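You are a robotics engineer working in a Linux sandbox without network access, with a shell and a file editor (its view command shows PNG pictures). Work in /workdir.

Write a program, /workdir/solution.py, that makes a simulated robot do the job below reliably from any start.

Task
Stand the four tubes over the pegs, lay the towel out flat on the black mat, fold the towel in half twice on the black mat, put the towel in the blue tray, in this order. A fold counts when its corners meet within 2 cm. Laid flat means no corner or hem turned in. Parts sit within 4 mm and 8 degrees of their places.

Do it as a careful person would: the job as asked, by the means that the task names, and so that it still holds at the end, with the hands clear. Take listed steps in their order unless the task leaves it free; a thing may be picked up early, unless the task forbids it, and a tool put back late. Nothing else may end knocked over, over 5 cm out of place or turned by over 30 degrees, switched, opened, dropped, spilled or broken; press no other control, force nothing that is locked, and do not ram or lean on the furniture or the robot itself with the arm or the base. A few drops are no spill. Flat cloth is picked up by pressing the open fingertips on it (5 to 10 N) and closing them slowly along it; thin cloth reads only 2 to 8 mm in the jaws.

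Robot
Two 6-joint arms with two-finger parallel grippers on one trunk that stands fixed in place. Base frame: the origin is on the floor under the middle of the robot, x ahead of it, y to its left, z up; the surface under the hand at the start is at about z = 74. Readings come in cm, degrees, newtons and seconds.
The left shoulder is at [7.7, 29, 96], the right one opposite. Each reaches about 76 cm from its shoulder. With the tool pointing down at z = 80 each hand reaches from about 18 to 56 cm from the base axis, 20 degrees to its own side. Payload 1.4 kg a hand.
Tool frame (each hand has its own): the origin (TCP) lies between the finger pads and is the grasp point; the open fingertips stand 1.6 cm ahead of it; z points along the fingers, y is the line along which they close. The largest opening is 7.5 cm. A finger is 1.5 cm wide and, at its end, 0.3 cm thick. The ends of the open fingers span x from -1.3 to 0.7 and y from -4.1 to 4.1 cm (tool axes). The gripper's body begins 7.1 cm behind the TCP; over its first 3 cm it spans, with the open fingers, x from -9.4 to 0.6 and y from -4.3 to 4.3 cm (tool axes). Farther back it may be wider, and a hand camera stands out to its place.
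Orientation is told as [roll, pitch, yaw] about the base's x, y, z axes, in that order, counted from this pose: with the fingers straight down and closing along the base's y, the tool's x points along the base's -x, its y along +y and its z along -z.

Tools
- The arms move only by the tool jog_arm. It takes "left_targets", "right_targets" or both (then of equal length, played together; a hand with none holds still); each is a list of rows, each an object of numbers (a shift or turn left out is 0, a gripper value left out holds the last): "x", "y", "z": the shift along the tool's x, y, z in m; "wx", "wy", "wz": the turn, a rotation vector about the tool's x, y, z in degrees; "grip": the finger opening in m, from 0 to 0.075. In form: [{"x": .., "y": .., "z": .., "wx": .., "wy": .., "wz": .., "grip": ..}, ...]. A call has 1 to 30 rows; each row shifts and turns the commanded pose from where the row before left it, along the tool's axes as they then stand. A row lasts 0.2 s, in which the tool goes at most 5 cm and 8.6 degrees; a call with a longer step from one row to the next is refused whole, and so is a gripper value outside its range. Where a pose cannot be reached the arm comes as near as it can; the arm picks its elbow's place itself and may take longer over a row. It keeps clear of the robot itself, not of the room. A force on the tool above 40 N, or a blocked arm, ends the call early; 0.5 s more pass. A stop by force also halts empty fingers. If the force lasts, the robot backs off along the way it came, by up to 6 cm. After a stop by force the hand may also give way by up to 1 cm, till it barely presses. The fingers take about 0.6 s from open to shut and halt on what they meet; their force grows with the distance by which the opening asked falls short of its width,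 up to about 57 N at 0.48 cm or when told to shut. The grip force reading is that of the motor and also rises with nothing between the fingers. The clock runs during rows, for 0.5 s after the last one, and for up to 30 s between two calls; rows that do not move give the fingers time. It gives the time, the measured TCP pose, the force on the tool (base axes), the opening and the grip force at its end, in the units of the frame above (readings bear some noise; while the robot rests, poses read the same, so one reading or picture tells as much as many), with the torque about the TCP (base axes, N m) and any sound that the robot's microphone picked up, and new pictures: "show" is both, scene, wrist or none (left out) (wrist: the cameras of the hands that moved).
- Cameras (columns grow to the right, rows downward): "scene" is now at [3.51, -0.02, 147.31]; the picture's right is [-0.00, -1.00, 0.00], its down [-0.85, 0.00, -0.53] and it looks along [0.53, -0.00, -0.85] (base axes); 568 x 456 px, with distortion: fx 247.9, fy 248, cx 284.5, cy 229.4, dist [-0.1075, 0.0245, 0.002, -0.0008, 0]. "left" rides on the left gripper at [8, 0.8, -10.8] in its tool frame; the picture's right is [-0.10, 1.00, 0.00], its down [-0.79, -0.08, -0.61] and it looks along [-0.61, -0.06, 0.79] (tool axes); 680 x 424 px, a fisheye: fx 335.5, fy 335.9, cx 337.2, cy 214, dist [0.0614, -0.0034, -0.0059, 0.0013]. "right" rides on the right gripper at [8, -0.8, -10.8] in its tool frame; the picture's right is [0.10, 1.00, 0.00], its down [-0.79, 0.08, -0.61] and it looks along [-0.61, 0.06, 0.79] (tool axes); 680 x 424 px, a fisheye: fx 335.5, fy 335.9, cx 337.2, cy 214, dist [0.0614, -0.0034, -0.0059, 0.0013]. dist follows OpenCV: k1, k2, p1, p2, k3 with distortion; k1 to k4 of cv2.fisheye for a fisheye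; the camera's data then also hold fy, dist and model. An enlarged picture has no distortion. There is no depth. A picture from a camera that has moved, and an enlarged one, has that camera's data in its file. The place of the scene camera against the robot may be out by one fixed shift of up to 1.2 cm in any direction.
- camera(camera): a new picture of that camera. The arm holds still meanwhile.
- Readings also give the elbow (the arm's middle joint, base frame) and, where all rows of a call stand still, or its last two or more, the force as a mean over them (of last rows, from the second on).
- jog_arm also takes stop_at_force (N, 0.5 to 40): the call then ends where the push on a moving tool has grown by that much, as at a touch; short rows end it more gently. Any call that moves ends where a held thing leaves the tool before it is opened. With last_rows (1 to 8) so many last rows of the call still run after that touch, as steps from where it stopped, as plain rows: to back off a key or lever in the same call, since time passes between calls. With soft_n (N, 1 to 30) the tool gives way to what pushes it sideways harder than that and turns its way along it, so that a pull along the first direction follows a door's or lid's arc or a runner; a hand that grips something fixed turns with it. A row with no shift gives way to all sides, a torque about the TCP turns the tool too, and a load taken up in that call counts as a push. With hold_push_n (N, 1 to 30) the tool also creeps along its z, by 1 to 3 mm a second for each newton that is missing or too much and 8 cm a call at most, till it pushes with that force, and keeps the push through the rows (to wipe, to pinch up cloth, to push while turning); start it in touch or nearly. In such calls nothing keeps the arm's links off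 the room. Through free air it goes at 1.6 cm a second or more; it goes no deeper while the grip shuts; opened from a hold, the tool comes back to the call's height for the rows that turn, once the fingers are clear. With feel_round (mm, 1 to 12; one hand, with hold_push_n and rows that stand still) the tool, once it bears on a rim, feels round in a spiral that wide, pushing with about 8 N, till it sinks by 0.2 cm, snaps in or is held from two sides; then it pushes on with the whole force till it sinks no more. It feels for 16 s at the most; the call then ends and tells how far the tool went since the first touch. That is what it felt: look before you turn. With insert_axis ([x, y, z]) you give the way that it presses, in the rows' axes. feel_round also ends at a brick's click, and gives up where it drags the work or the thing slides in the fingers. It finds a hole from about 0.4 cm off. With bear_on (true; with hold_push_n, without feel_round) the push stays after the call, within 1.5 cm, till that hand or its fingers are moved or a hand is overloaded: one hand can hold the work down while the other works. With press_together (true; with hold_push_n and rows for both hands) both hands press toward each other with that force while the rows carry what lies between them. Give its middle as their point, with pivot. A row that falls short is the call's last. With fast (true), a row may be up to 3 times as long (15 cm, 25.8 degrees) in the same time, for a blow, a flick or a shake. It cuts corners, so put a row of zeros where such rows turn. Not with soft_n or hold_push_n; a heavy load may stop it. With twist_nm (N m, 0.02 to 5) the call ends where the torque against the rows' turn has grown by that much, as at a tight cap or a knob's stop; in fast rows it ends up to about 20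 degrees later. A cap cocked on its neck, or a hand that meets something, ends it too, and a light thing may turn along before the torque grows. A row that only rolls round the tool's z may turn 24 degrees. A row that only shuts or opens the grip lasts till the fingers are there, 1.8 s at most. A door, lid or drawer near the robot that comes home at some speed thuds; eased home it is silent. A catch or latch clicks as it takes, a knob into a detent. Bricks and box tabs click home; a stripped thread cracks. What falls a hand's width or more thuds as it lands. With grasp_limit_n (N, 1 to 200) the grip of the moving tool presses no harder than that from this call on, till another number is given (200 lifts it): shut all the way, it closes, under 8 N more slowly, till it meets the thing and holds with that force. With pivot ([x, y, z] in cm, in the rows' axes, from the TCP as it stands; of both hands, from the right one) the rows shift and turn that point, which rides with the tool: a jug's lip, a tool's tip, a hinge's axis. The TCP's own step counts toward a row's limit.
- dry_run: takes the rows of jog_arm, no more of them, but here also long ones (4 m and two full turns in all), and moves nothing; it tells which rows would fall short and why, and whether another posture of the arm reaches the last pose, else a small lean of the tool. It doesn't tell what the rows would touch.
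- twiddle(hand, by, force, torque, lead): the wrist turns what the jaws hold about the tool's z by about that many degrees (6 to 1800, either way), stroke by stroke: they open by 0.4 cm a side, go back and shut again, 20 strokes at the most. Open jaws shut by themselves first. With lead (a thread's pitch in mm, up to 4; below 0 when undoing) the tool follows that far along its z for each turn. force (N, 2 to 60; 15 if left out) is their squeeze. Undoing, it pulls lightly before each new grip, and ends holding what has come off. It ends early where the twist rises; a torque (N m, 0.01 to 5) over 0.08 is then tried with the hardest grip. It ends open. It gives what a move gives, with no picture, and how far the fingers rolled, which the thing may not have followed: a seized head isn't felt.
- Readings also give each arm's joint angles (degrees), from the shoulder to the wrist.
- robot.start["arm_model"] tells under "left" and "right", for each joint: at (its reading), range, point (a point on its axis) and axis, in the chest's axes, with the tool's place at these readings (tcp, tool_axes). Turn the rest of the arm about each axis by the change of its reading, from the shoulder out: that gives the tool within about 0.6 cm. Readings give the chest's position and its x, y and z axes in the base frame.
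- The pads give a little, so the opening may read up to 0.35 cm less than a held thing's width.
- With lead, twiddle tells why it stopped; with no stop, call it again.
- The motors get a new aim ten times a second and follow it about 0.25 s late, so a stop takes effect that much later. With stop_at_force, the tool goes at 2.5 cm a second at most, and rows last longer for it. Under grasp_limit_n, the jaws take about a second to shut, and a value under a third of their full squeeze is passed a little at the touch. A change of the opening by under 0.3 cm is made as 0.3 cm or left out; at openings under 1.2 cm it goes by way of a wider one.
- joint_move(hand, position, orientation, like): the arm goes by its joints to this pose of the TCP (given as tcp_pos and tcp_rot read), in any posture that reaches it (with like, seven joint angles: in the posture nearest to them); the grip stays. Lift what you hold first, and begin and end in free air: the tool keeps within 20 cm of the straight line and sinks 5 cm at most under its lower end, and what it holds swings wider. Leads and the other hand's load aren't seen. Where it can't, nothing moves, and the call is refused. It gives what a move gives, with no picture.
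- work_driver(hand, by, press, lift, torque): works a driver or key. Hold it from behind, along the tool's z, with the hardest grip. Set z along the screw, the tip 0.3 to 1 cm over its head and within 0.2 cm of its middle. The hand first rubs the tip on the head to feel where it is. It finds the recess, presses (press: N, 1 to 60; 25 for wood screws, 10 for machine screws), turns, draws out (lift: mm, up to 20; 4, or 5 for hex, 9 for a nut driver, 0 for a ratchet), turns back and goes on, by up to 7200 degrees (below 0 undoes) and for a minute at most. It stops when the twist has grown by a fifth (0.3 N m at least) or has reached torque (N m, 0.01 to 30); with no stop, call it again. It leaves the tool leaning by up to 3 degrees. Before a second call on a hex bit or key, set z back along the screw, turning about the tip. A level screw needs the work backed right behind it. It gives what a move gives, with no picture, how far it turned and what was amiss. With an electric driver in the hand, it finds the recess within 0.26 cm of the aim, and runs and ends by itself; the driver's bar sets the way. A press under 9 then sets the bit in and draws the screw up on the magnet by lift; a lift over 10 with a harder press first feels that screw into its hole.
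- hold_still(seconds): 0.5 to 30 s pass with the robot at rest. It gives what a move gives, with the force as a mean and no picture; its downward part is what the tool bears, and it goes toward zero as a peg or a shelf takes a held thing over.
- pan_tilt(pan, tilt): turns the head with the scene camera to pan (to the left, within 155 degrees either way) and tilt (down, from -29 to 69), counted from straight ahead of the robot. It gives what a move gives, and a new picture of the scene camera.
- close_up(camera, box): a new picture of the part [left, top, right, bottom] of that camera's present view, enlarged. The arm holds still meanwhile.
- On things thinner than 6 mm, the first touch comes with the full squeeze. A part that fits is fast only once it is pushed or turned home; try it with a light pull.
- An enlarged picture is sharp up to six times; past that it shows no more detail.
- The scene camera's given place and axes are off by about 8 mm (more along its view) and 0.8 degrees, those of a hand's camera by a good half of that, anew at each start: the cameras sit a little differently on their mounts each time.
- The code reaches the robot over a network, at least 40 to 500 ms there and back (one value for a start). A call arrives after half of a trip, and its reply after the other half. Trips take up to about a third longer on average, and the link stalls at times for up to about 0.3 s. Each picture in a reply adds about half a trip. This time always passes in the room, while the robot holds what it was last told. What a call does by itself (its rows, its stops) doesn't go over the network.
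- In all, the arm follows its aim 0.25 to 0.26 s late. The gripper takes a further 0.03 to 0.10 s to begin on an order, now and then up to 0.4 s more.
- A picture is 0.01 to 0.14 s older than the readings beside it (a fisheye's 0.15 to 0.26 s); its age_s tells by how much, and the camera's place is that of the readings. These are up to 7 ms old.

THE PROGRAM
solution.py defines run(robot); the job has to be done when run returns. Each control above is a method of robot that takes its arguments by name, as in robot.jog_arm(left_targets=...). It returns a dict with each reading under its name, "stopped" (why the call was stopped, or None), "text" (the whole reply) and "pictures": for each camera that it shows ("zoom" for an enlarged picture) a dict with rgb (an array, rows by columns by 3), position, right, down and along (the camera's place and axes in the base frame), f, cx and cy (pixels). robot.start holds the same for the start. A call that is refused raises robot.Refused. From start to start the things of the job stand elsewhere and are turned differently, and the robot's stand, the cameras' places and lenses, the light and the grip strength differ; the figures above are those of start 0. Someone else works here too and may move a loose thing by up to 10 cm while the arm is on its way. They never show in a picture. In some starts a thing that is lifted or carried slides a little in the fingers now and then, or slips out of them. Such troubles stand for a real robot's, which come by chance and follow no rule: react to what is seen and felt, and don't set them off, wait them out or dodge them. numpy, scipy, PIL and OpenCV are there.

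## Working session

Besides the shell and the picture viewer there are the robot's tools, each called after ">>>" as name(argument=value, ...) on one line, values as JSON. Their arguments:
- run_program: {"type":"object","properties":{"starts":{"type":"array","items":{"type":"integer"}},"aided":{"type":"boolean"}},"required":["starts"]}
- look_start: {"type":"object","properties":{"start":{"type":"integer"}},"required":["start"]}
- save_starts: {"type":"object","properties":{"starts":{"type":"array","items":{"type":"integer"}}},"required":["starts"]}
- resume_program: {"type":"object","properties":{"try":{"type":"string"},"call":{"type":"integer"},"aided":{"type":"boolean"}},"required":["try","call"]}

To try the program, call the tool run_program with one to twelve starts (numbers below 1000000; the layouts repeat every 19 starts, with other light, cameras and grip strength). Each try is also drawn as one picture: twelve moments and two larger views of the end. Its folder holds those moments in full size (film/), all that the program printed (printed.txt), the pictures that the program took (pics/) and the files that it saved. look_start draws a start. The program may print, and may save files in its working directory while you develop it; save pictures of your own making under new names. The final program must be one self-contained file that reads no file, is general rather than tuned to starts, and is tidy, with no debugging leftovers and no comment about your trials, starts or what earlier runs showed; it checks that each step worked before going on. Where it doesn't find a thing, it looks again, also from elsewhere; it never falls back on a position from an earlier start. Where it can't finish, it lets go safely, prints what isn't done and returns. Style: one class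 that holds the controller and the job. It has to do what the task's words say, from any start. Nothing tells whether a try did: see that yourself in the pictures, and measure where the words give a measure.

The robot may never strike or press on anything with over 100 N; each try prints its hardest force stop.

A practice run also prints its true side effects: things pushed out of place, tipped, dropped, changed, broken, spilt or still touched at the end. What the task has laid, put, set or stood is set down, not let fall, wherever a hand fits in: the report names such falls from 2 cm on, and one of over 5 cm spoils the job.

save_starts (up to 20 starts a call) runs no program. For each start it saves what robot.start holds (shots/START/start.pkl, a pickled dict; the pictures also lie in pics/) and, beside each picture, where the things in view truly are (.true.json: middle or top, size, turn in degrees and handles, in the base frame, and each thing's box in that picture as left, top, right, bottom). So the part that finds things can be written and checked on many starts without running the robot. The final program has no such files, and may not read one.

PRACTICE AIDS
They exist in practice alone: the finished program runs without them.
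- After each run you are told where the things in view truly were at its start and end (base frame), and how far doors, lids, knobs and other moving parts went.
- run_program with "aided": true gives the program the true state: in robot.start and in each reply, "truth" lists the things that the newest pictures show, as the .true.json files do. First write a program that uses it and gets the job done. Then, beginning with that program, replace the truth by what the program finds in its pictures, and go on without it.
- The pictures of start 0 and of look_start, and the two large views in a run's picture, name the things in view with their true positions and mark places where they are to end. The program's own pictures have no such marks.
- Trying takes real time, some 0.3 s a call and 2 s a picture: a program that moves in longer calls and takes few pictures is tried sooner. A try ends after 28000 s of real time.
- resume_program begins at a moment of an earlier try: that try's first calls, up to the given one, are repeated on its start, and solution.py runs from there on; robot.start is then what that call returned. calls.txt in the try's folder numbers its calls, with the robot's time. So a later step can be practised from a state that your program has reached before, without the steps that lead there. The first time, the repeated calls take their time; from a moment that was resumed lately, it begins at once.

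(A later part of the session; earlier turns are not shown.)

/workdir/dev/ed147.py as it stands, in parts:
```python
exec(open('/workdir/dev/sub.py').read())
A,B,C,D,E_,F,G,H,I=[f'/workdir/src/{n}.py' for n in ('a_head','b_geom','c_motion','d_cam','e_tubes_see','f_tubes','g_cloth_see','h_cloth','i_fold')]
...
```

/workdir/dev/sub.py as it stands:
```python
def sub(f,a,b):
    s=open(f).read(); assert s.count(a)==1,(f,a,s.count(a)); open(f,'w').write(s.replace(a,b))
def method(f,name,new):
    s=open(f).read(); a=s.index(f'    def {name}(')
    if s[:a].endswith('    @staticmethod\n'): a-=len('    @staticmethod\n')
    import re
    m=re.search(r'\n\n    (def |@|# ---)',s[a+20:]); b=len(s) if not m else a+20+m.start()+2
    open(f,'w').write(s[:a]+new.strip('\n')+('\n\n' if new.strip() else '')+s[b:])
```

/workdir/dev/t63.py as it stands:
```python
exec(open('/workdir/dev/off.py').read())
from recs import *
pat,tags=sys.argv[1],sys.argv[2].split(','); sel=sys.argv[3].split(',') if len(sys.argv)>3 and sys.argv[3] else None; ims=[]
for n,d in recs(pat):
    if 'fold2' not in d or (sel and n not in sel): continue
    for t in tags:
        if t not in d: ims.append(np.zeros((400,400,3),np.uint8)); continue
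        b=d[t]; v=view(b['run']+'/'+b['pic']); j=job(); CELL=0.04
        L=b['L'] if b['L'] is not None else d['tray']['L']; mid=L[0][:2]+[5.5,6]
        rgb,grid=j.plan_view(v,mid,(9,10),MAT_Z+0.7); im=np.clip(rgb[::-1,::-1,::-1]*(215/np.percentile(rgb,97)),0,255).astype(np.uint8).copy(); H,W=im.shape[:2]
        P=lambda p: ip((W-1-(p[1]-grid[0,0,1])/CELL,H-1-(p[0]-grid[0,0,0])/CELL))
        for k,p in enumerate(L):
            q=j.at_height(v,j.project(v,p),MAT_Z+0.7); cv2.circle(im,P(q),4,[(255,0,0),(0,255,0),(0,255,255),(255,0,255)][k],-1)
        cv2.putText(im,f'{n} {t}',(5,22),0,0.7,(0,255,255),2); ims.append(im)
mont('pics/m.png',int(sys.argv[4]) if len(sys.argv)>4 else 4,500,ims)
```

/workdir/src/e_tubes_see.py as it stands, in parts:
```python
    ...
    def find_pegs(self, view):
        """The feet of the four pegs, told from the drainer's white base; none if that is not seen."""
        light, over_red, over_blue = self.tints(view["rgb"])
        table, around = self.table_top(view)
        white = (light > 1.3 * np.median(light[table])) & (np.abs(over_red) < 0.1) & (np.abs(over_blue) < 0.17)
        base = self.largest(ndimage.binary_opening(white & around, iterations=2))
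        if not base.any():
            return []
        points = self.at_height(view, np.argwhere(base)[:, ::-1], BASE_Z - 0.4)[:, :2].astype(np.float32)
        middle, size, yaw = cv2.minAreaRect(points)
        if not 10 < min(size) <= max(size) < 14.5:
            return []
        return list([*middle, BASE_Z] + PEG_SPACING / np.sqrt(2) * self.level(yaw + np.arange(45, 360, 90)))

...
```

View /workdir/pics/m.png

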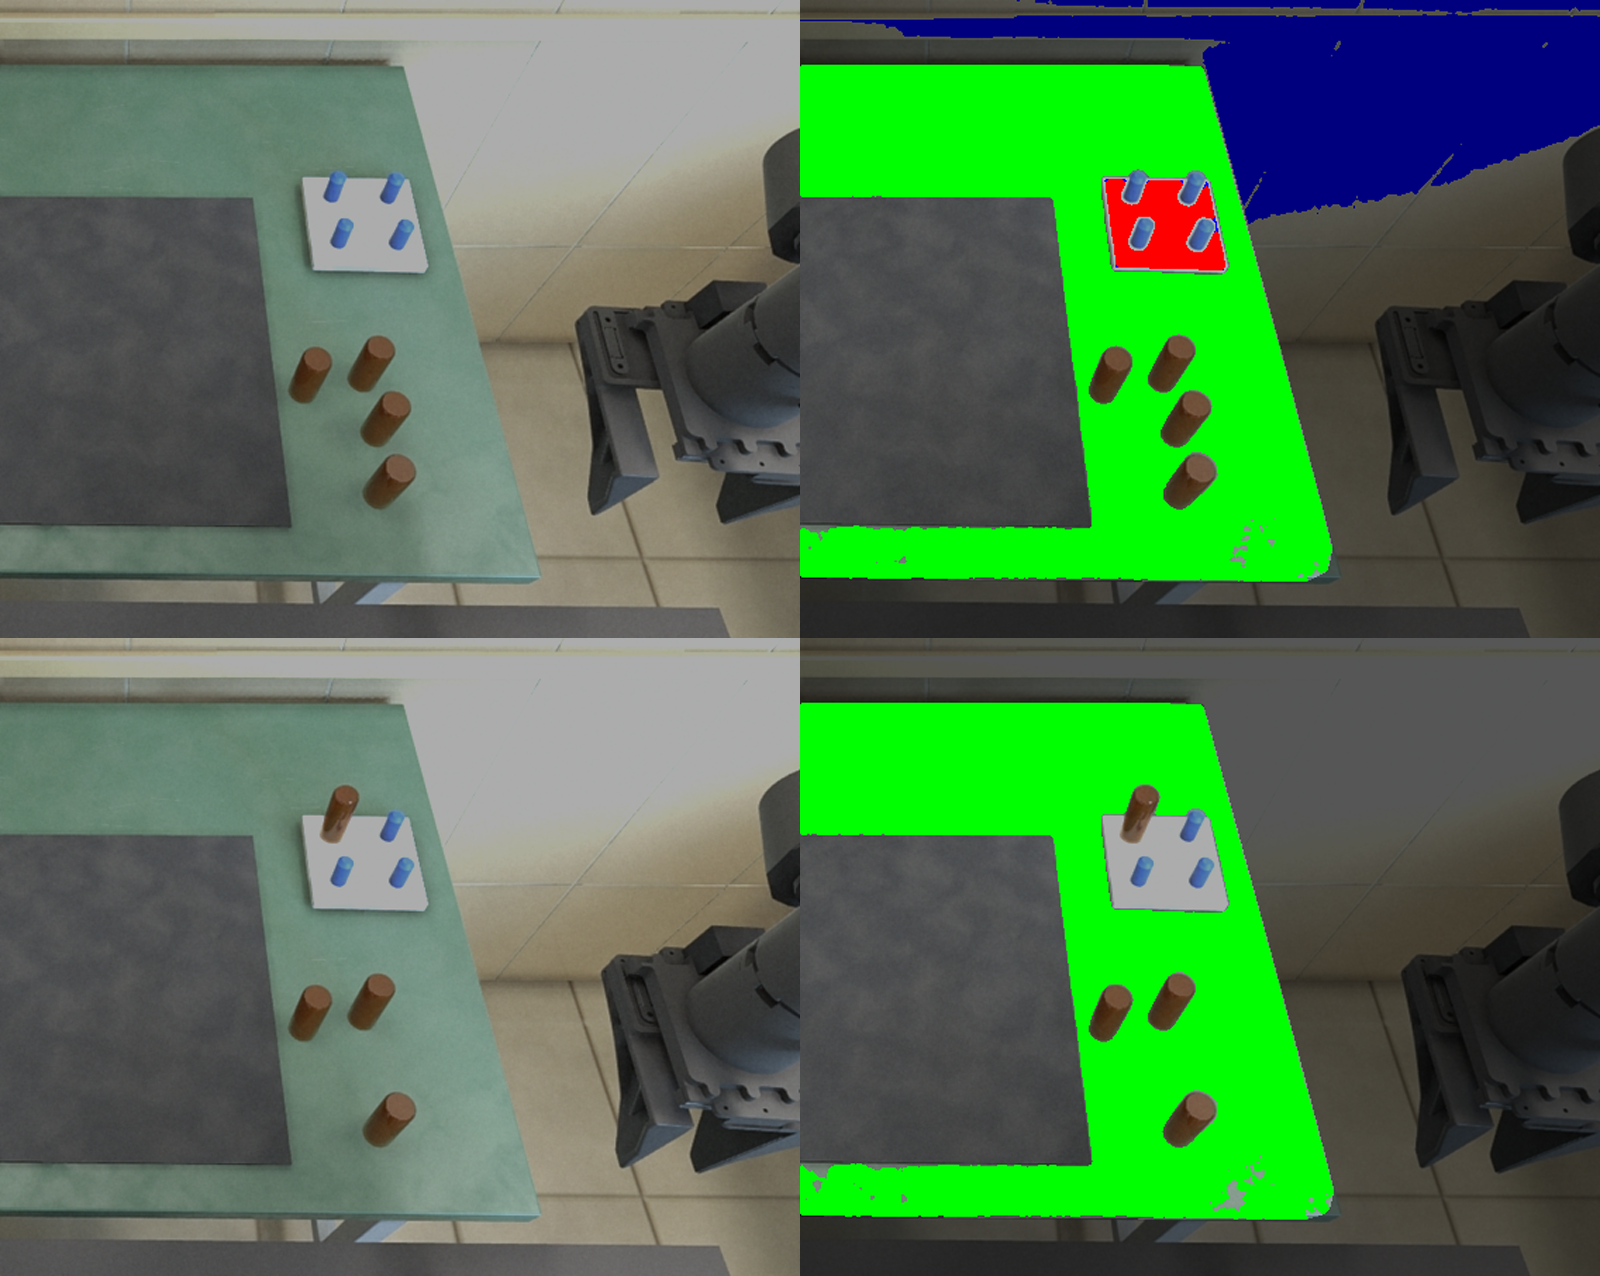

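```bash
cd /workdir; python3 - <<'E'
exec(open('/workdir/dev/sub.py').read())
sub('/workdir/src/e_tubes_see.py','''        white = (light > 1.3 * np.median(light[table])) & (np.abs(over_red) < 0.1) & (np.abs(over_blue) < 0.17)''','''        bright = min(1.3 * np.median(light[table]), 0.93 * light.max())
        white = (light > bright) & (np.abs(over_red) < 0.1) & (np.abs(over_blue) < 0.17)''')
E
python3 dev/t63.py '147_*' fold2,pat,tray 156.0,159.0,160.0,161.0,163.1,164.0,167.0,165.0 6
```

```text
(no output)
```

View /workdir/pics/m.png

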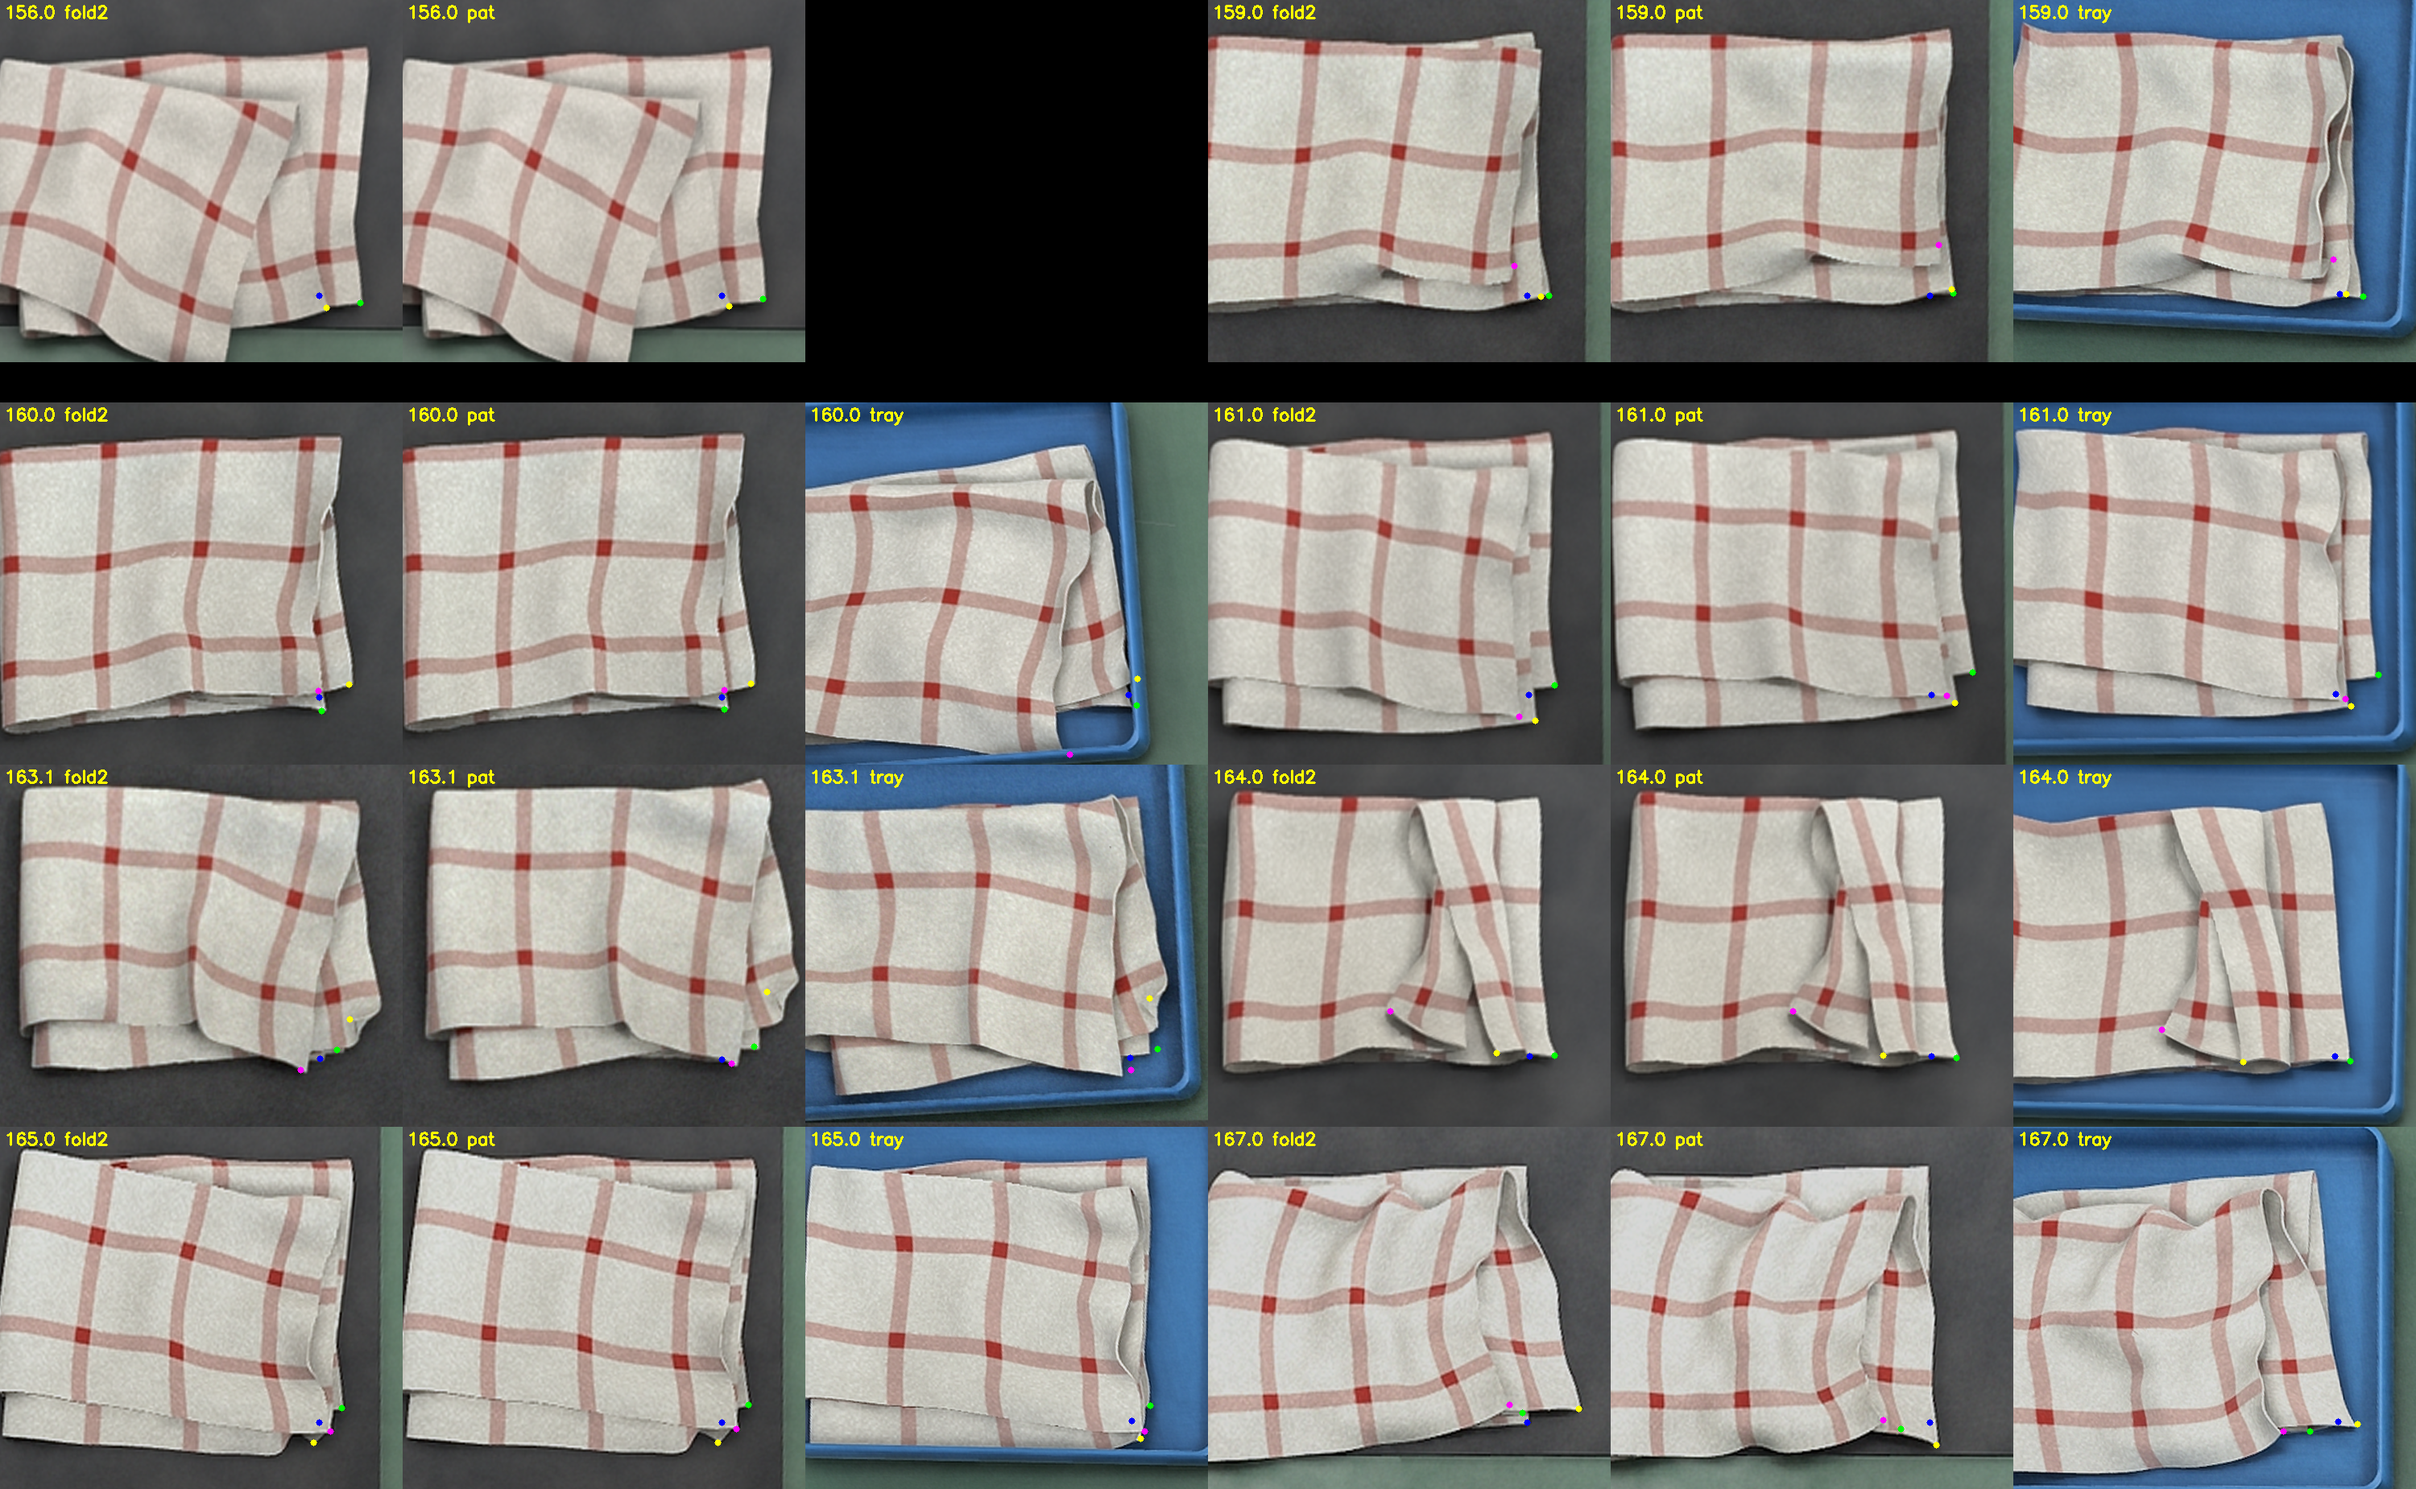

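```bash
cd /workdir; for r in runs/147_start*; do grep -hE 'SLIDE (fold2|tray)' $r/log.txt | sed -E "s/^\[[^]]*\] SLIDE/${r: -3}/; s/ left / /" | cut -c1-190; done
```

```text
156 fold2 gather [37.6 14.8 74.4] short [ 0.  -0.2 -0.3 -0.1 -0.   0.1 -0.1] z [-0.2 -0.2 -0.2 -0.2 -0.1 -0.1 -0. ] touch -0.21 press 5.0 end -0.02 elbow 100
156 fold2 smooth [ 37.6 -11.8  74.7] short [-0.2 -0.1 -0.1  0.   0.1  0.1  0.3] z [-0.2 -0.2 -0.2 -0.2 -0.1 -0.1 -0.1] touch -0.17 press 7.0 end 0.64 elbow 30
156 fold2 smooth [ 33.2 -13.   74.8] short [-0.   0.1  0.1  0.2  0.1 -0.3] z [-0.3 -0.2 -0.2 -0.2 -0.3 -0.3] touch -0.25 press 5.0 end 0.47 elbow 47
156 fold2 drag [ 33.2 -14.7  74.9] short [-0.  -0.3 -0.   0.2] z [-0.2 -0.1 -0.2 -0.2] touch -0.17 press 4.0 end 0.54 elbow 66
156 tray gather [38.4  0.3 74.6] short [ 0.2  0.5 -0.3] z [-0.2 -0.2 -0.3] touch -0.18 press 4.0 end 0.06 elbow 88
156 tray gather [38.4 -0.1 74.6] short [ 0.1  0.3 -0.4] z [-0.2 -0.2 -0.3] touch -0.14 press 4.0 end -0.03 elbow 88
157 fold2 gather [35.6 15.3 74.4] short [ 0.1 -0.1 -0.  -0.1 -0.   0.   0.1] z [-0.2 -0.1 -0.1 -0.1 -0.1 -0.1 -0.1] touch -0.2 press 5.0 end 0.03 elbow 111
157 fold2 smooth [ 34.2 -11.8  74.7] short [-0.2 -0.1  0.1  0.2  0.1 -0.1  0.1] z [-0.1 -0.1 -0.   0.  -0.   0.1  0.1] touch -0.15 press 7.2 end 1.04 elbow 30
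157 fold2 smooth [ 29.8 -12.8  74.8] short [ 0.1  0.3  0.3 -0.2 -0.2 -0.1] z [ 0.  -0.   0.   0.   0.1  0. ] touch -0.06 press 5.0 end 0.97 elbow 30
157 fold2 drag [ 29.9 -13.4  74.9] short [ 0.1 -0.1  0.2  0.2] z [0.  0.1 0.1 0. ] touch -0.09 press 4.0 end 0.86 elbow 41
157 tray gather [35.6 -1.2 74.8] short [ 0.1  0.3 -1.1] z [-0.1 -0.2  0.6] touch -0.09 press 6.0 end 1.31 elbow 98
158 fold2 gather [38.2 15.3 74.4] short [ 0.2 -0.2 -0.3 -0.2 -0.1  0.1  0.3] z [-0.2 -0.2 -0.2 -0.2 -0.2 -0.1 -0.1] touch -0.18 press 5.0 end -0.05 elbow 101
158 fold2 smooth [ 38.  -11.4  74.7] short [-0.3 -0.2  0.1  0.2  0.3  0.3  0.2] z [-0.2 -0.3 -0.2 -0.3 -0.3 -0.3 -0.2] touch -0.26 press 7.0 end 0.64 elbow 36
158 fold2 smooth [ 33.6 -12.5  74.8] short [ 0.1  0.2  0.1 -0.2  0.   0.1] z [-0.3 -0.2 -0.2 -0.2 -0.2 -0.2] touch -0.23 press 5.0 end 0.5 elbow 52
158 fold2 smooth [ 35.3 -14.1  74.8] short [-0.2 -0.   0.1  0.1  0.2  0.2] z [-0.2 -0.2 -0.2 -0.2 -0.2 -0.2] touch -0.21 press 5.0 end 0.58 elbow 69
158 tray gather [38.9 -1.2 74.8] short [ 0.2  0.1 -0.8] z [-0.2 -0.3  0.3] touch -0.16 press 5.2 end 0.94 elbow 88
159 fold2 gather [35.7 18.  74.4] short [ 0.2 -0.2 -0.3 -0.2 -0.3 -0.   0.2] z [-0.2 -0.2 -0.2 -0.2 -0.1 -0.1 -0.2] touch -0.18 press 5.0 end -0.0 elbow 111
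159 fold2 smooth [35.7 -8.7 74.7] short [-0.1 -0.   0.2  0.3  0.2 -0.2 -0.1] z [-0.3 -0.3 -0.4 -0.4 -0.4 -0.3 -0.3] touch -0.4 press 7.0 end 0.45 elbow 30
159 fold2 smooth [31.3 -9.9 74.8] short [-0.  -0.3 -0.1  0.1  0.3  0. ] z [-0.2 -0.2 -0.2 -0.3 -0.2 -0.3] touch -0.28 press 5.0 end 0.61 elbow 42
159 fold2 smooth [ 33.  -11.4  74.8] short [-0.2  0.   0.4  0.4 -0.4 -0.3] z [-0.4 -0.3 -0.3 -0.4 -0.3 -0.3] touch -0.35 press 5.0 end 0.37 elbow 58
159 fold2 drag [ 30.9 -10.5  74.9] short [-0.5  0.1  0.4 -0.3] z [-0.2 -0.3 -0.3 -0.2] touch -0.34 press 4.0 end 0.77 elbow 55
159 tray gather [36.5  1.5 74.6] short [ 0.1  0.1 -1.3] z [-0.2 -0.2  0.5] touch -0.18 press 6.0 end 0.91 elbow 93
159 tray drag [27.8 36.  75. ] short [-1.   0.4  0.1 -0. ] z [-0.1 -0.  -0.  -0.1] touch -0.28 press 4.5 end 0.65 elbow 150
160 fold2 gather [35.2 16.  74.4] short [ 0.2 -0.9 -0.8 -0.4 -0.   0.2  0.5] z [-0.  -0.  -0.  -0.1 -0.  -0.   0. ] touch -0.04 press 5.0 end 0.09 elbow 107
160 fold2 smooth [ 36.2 -11.   74.7] short [-0.3 -0.2 -0.1 -0.1  0.  -0.   0.2] z [ 0.  -0.1 -0.   0.  -0.  -0.   0. ] touch -0.1 press 7.0 end 0.8 elbow 25
160 fold2 smooth [ 31.8 -12.3  74.8] short [-0.1  0.  -0.  -0.   0.1  0.2] z [ 0.  0.  0.  0. -0. -0.] touch -0.02 press 5.0 end 0.8 elbow 47
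160 tray gather [35.8 -1.  74.6] short [-0.1  0.   0.2] z [-0.1 -0.1 -0.1] touch 0.06 press 4.0 end 0.3 elbow 91
160 fold2 gather [36.3 14.9 74.4] short [ 0.2 -0.7 -0.5 -0.1  0.2  0.3  0.5] z [-0.  0. -0. -0. -0.  0.  0.] touch 0.01 press 5.0 end 0.13 elbow 101
160 fold2 smooth [ 34.8 -12.   74.7] short [-0.2 -0.2 -0.1 -0.   0.1  0.1  0.2] z [-0.  -0.  -0.  -0.  -0.  -0.1  0. ] touch -0.01 press 7.0 end 0.75 elbow 28
160 fold2 smooth [ 30.4 -12.9  74.8] short [-0.1  0.1  0.3  0.   0.   0. ] z [-0.   0.  -0.  -0.  -0.1 -0.1] touch -0.04 press 5.0 end 0.66 elbow 51
160 fold2 drag [ 31.  -14.1  74.9] short [-0.2  0.1  0.1  0.2] z [-0.1 -0.1 -0.  -0.1] touch -0.06 press 4.0 end 0.79 elbow 43
160 fold2 drag [ 31.4 -14.8  74.9] short [-0.   0.3  0.4 -0.2] z [-0.   0.1  0.1  0.1] touch -0.03 press 4.0 end 0.72 elbow 62
160 fold2 drag [ 29.3 -12.6  74.9] short [-0.2  0.   0.1 -0.1] z [-0.2 -0.2 -0.2 -0.2] touch -0.23 press 4.0 end 0.49 elbow 46
160 tray gather [36.2 -2.  74.8] short [ 0.1  0.3 -1.2] z [-0.1 -0.2  0.3] touch 0.05 press 4.0 end 0.91 elbow 87
160 tray drag [23.7 30.1 75. ] short [-0.5 -0.2 -0.1  0.2] z [-0.1 -0.  -0.  -0. ] touch -0.06 press 4.0 end 0.77 elbow 128
161 fold2 gather [35.4 18.8 74.4] short [-0.1 -0.1 -0.1 -0.5 -0.3 -0.2  0. ] z [-0.1 -0.1 -0.2 -0.1 -0.1 -0.1 -0.1] touch -0.15 press 5.0 end -0.02 elbow 109
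161 fold2 smooth [35.8 -7.9 74.7] short [-0.3 -0.2 -0.1  0.1  0.3  0.2  0.1] z [-0.1 -0.1 -0.2 -0.2 -0.2 -0.2 -0.2] touch -0.31 press 7.0 end 0.7 elbow 31
161 fold2 smooth [31.4 -9.1 74.8] short [ 0.   0.   0.1 -0.5 -0.2  0.1] z [-0.2 -0.1 -0.2 -0.1 -0.1 -0.2] touch -0.15 press 5.0 end 0.7 elbow 45
161 fold2 drag [31.  -9.7 74.9] short [-0.1 -0.2  0.3 -0.3] z [-0.2 -0.3 -0.2 -0.2] touch -0.32 press 4.0 end 0.63 elbow 56
161 fold2 drag [ 32.5 -11.3  74.9] short [ 0.   0.2  0.  -0.1] z [-0.2 -0.1 -0.2 -0.2] touch -0.2 press 4.0 end 0.5 elbow 58
161 tray gather [35.7  2.3 74.8] short [0.  0.  0.2] z [-0.2 -0.3 -0.3] touch -0.06 press 4.0 end 0.11 elbow 103
162 fold2 gather [36.1 17.7 74.4] short [ 0.3  0.  -0.2 -0.5 -0.4 -0.1 -0. ] z [-0.1 -0.1 -0.1 -0.1 -0.1 -0.1 -0.1] touch -0.07 press 5.0 end 0.02 elbow 108
162 fold2 smooth [34.3 -8.6 74.7] short [-0.2 -0.1 -0.   0.1  0.3  0.3  0.2] z [-0.1 -0.1 -0.2 -0.2 -0.2 -0.2 -0.3] touch -0.28 press 7.0 end 0.73 elbow 46
162 fold2 smooth [29.8 -9.5 74.8] short [ 0.   0.1  0.3  0.1 -0.  -0.1] z [-0.2 -0.2 -0.2 -0.2 -0.2 -0.1] touch -0.25 press 5.0 end 0.67 elbow 53
162 fold2 smooth [ 31.5 -11.2  74.8] short [-0.2 -0.   0.1  0.2  0.3  0. ] z [-0.2 -0.1 -0.1 -0.1 -0.2 -0.1] touch -0.18 press 5.0 end 0.62 elbow 65
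162 tray gather [35.   1.6 74.8] short [ 0.1  0.2 -1.1] z [-0.1 -0.2  0.3] touch -0.12 press 5.0 end 0.97 elbow 98
162 tray drag [26.9 32.9 75. ] short [-0.7 -0.2  0.2  0.5] z [-0.2 -0.2 -0.3 -0.3] touch -0.27 press 4.0 end 0.39 elbow 144
162 fold2 gather [37.4 18.7 74.4] short [ 0.2 -0.  -0.3 -0.5 -0.3 -0.   0.4] z [-0.1 -0.1 -0.1 -0.1 -0.1 -0.1 -0.1] touch -0.11 press 5.0 end 0.03 elbow 106
162 fold2 smooth [35.7 -8.1 74.7] short [-0.2 -0.1 -0.   0.   0.2  0.2  0.2] z [-0.2 -0.2 -0.2 -0.2 -0.2 -0.3 -0.3] touch -0.26 press 7.0 end 0.62 elbow 42
162 fold2 smooth [31.2 -9.  74.8] short [-0.2  0.2  0.4  0.3 -0.2 -0.2] z [-0.2 -0.2 -0.2 -0.2 -0.2 -0.2] touch -0.22 press 5.0 end 0.66 elbow 52
162 fold2 smooth [ 32.8 -10.7  74.8] short [-0.1 -0.   0.1  0.3 -0.1  0. ] z [-0.2 -0.1 -0.1 -0.1 -0.1 -0.1] touch -0.2 press 5.0 end 0.63 elbow 66
162 fold2 drag [ 30.9 -10.3  74.9] short [-0.2 -0.   0.2 -0.2] z [-0.2 -0.2 -0.2 -0.2] touch -0.34 press 4.0 end 0.52 elbow 59
162 tray gather [37.1  2.4 74.6] short [0.1 0.1 0.1] z [-0.1 -0.2 -0.2] touch -0.08 press 4.0 end 0.18 elbow 95
162 tray drag [26.9 33.4 75. ] short [-0.5 -0.3  0.   0.1] z [-0.2 -0.2 -0.2 -0.2] touch -0.23 press 4.0 end 0.48 elbow 129
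163 fold2 gather [35.5 15.7 74.4] short [ 0.1  0.  -0.3 -0.4 -0.3 -0.2  0. ] z [ 0. -0.  0.  0. -0.  0.  0.] touch 0.04 press 5.0 end 0.19 elbow 107
163 fold2 smooth [ 35.  -11.2  74.7] short [-0.4 -0.3 -0.1  0.2  0.4  0.5  0.4] z [ 0.1  0.   0.1 -0.1  0.  -0.1 -0.1] touch -0.02 press 7.0 end 0.87 elbow 43
163 fold2 smooth [ 30.5 -12.3  74.8] short [ 0.1  0.1  0.1 -0.2 -0.1  0.1] z [ 0.1  0.   0.   0.   0.1 -0. ] touch 0.04 press 5.0 end 0.83 elbow 58
163 fold2 drag [ 30.3 -16.7  74.9] short [ 0.5  0.2 -0.1 -0.3] z [0.1 0.  0.  0. ] touch -0.02 press 4.0 end 0.85 elbow 74
163 fold2 drag [ 30.2 -14.5  74.9] short [ 0.2  0.2  0.2 -0.9] z [-0.1 -0.1 -0.1 -0.1] touch -0.07 press 4.0 end 0.56 elbow 49
163 fold2 drag [ 30.7 -12.2  74.9] short [-0.5  0.2  0.8 -0.6] z [-0.  -0.1 -0.1  0.1] touch -0.16 press 4.0 end 0.74 elbow 30
163 tray gather [35.2 -1.6 74.6] short [ 0.3  0.1 -0.1] z [ 0.  -0.  -0.1] touch 0.06 press 4.0 end 0.26 elbow 93
163 tray drag [23.6 29.9 75. ] short [-0.3 -0.2  0.2  0. ] z [-0.  0.  0.  0.] touch -0.01 press 4.0 end 0.81 elbow 130
164 fold2 gather [35.5 10.7 74.4] short [ 0.1 -0.  -0.3 -0.3 -0.2 -0.   0.2] z [-0.2 -0.2 -0.2 -0.2 -0.1 -0.1 -0.1] touch -0.14 press 5.0 end -0.06 elbow 102
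164 fold2 smooth [ 35.3 -16.1  74.7] short [ 0.4  0.2 -0.2 -0.2 -0.2 -0.  -0. ] z [ 0.1 -0.   0.1  0.   0.1  0.   0.1] touch 0.09 press 7.0 end 1.01 elbow 27
164 fold2 smooth [ 30.9 -17.2  74.8] short [-0.2 -0.   0.2  0.3  0.3  0.1] z [0.1 0.1 0.1 0.1 0.1 0.1] touch 0.06 press 5.0 end 0.96 elbow 60
164 tray gather [36.2 -6.4 74.6] short [ 0.1  0.2 -0.6] z [-0.1 -0.2  0.6] touch -0.1 press 6.0 end 1.08 elbow 79
165 fold2 gather [36.5 17.5 74.4] short [-0.   0.  -0.1 -0.  -0.  -0.2 -0.1] z [-0.2 -0.2 -0.2 -0.2 -0.1 -0.2 -0.1] touch -0.22 press 5.0 end -0.08 elbow 106
165 fold2 smooth [35.4 -9.1 74.7] short [-0.1 -0.   0.1  0.3  0.2  0.2  0.3] z [-0.4 -0.4 -0.4 -0.4 -0.3 -0.4 -0.4] touch -0.44 press 7.0 end 0.37 elbow 29
165 fold2 smooth [ 31.  -10.1  74.8] short [ 0.   0.2  0.2 -0.1 -0.  -0. ] z [-0.4 -0.3 -0.3 -0.3 -0.3 -0.3] touch -0.4 press 5.0 end 0.46 elbow 37
165 fold2 drag [ 30.3 -11.   74.9] short [ 0.3 -0.5  0.1  0.3] z [-0.3 -0.3 -0.4 -0.3] touch -0.44 press 4.0 end 0.39 elbow 52
165 tray gather [36.6  1.3 74.8] short [ 0.2  0.3 -0.6] z [-0.2 -0.3  0.3] touch -0.21 press 5.2 end 1.12 elbow 95
167 fold2 gather [37.2 16.9 74.4] short [-0.   0.  -0.1 -0.  -0.2 -0.2 -0.4] z [-0.1 -0.1 -0.1 -0.  -0.1 -0.1 -0. ] touch -0.04 press 5.0 end 0.06 elbow 102
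167 fold2 smooth [38.5 -9.7 74.7] short [-0.3 -0.3 -0.5 -0.3  0.1  0.3  0.5] z [-0.1 -0.2 -0.1 -0.1 -0.1 -0.1 -0.1] touch -0.13 press 7.0 end 0.79 elbow 35
167 fold2 smooth [ 34.1 -11.1  74.8] short [ 0.1  0.1  0.1  0.1  0.  -0.2] z [-0.  -0.1 -0.  -0.1 -0.1 -0. ] touch -0.1 press 5.0 end 0.69 elbow 47
167 fold2 smooth [ 35.9 -12.5  74.8] short [-0.2 -0.1  0.   0.1  0.2  0.3] z [-0.1 -0.  -0.   0.  -0.1 -0. ] touch -0.05 press 5.0 end 0.7 elbow 67
167 fold2 drag [ 35.9 -14.9  74.9] short [ 0.4 -0.1 -0.1  0.1] z [ 0.1 -0.  -0.   0. ] touch -0.03 press 4.0 end 0.9 elbow 70
167 fold2 drag [ 34.6 -13.6  74.9] short [ 0.1 -0.1  0.2 -0. ] z [-0.  -0.1 -0.1 -0.1] touch -0.15 press 4.0 end 0.54 elbow 62
167 tray gather [38.7  0.9 74.6] short [ 0.2  0.3 -0.1] z [-0.1 -0.2  0.2] touch -0.08 press 4.4 end 0.53 elbow 87
167 tray drag [34.5 25.9 75. ] short [ 0.  -0.2 -0.1  0.1] z [-0.4 -0.4 -0.4 -0.4] touch -0.44 press 4.0 end 0.24 elbow 114
```

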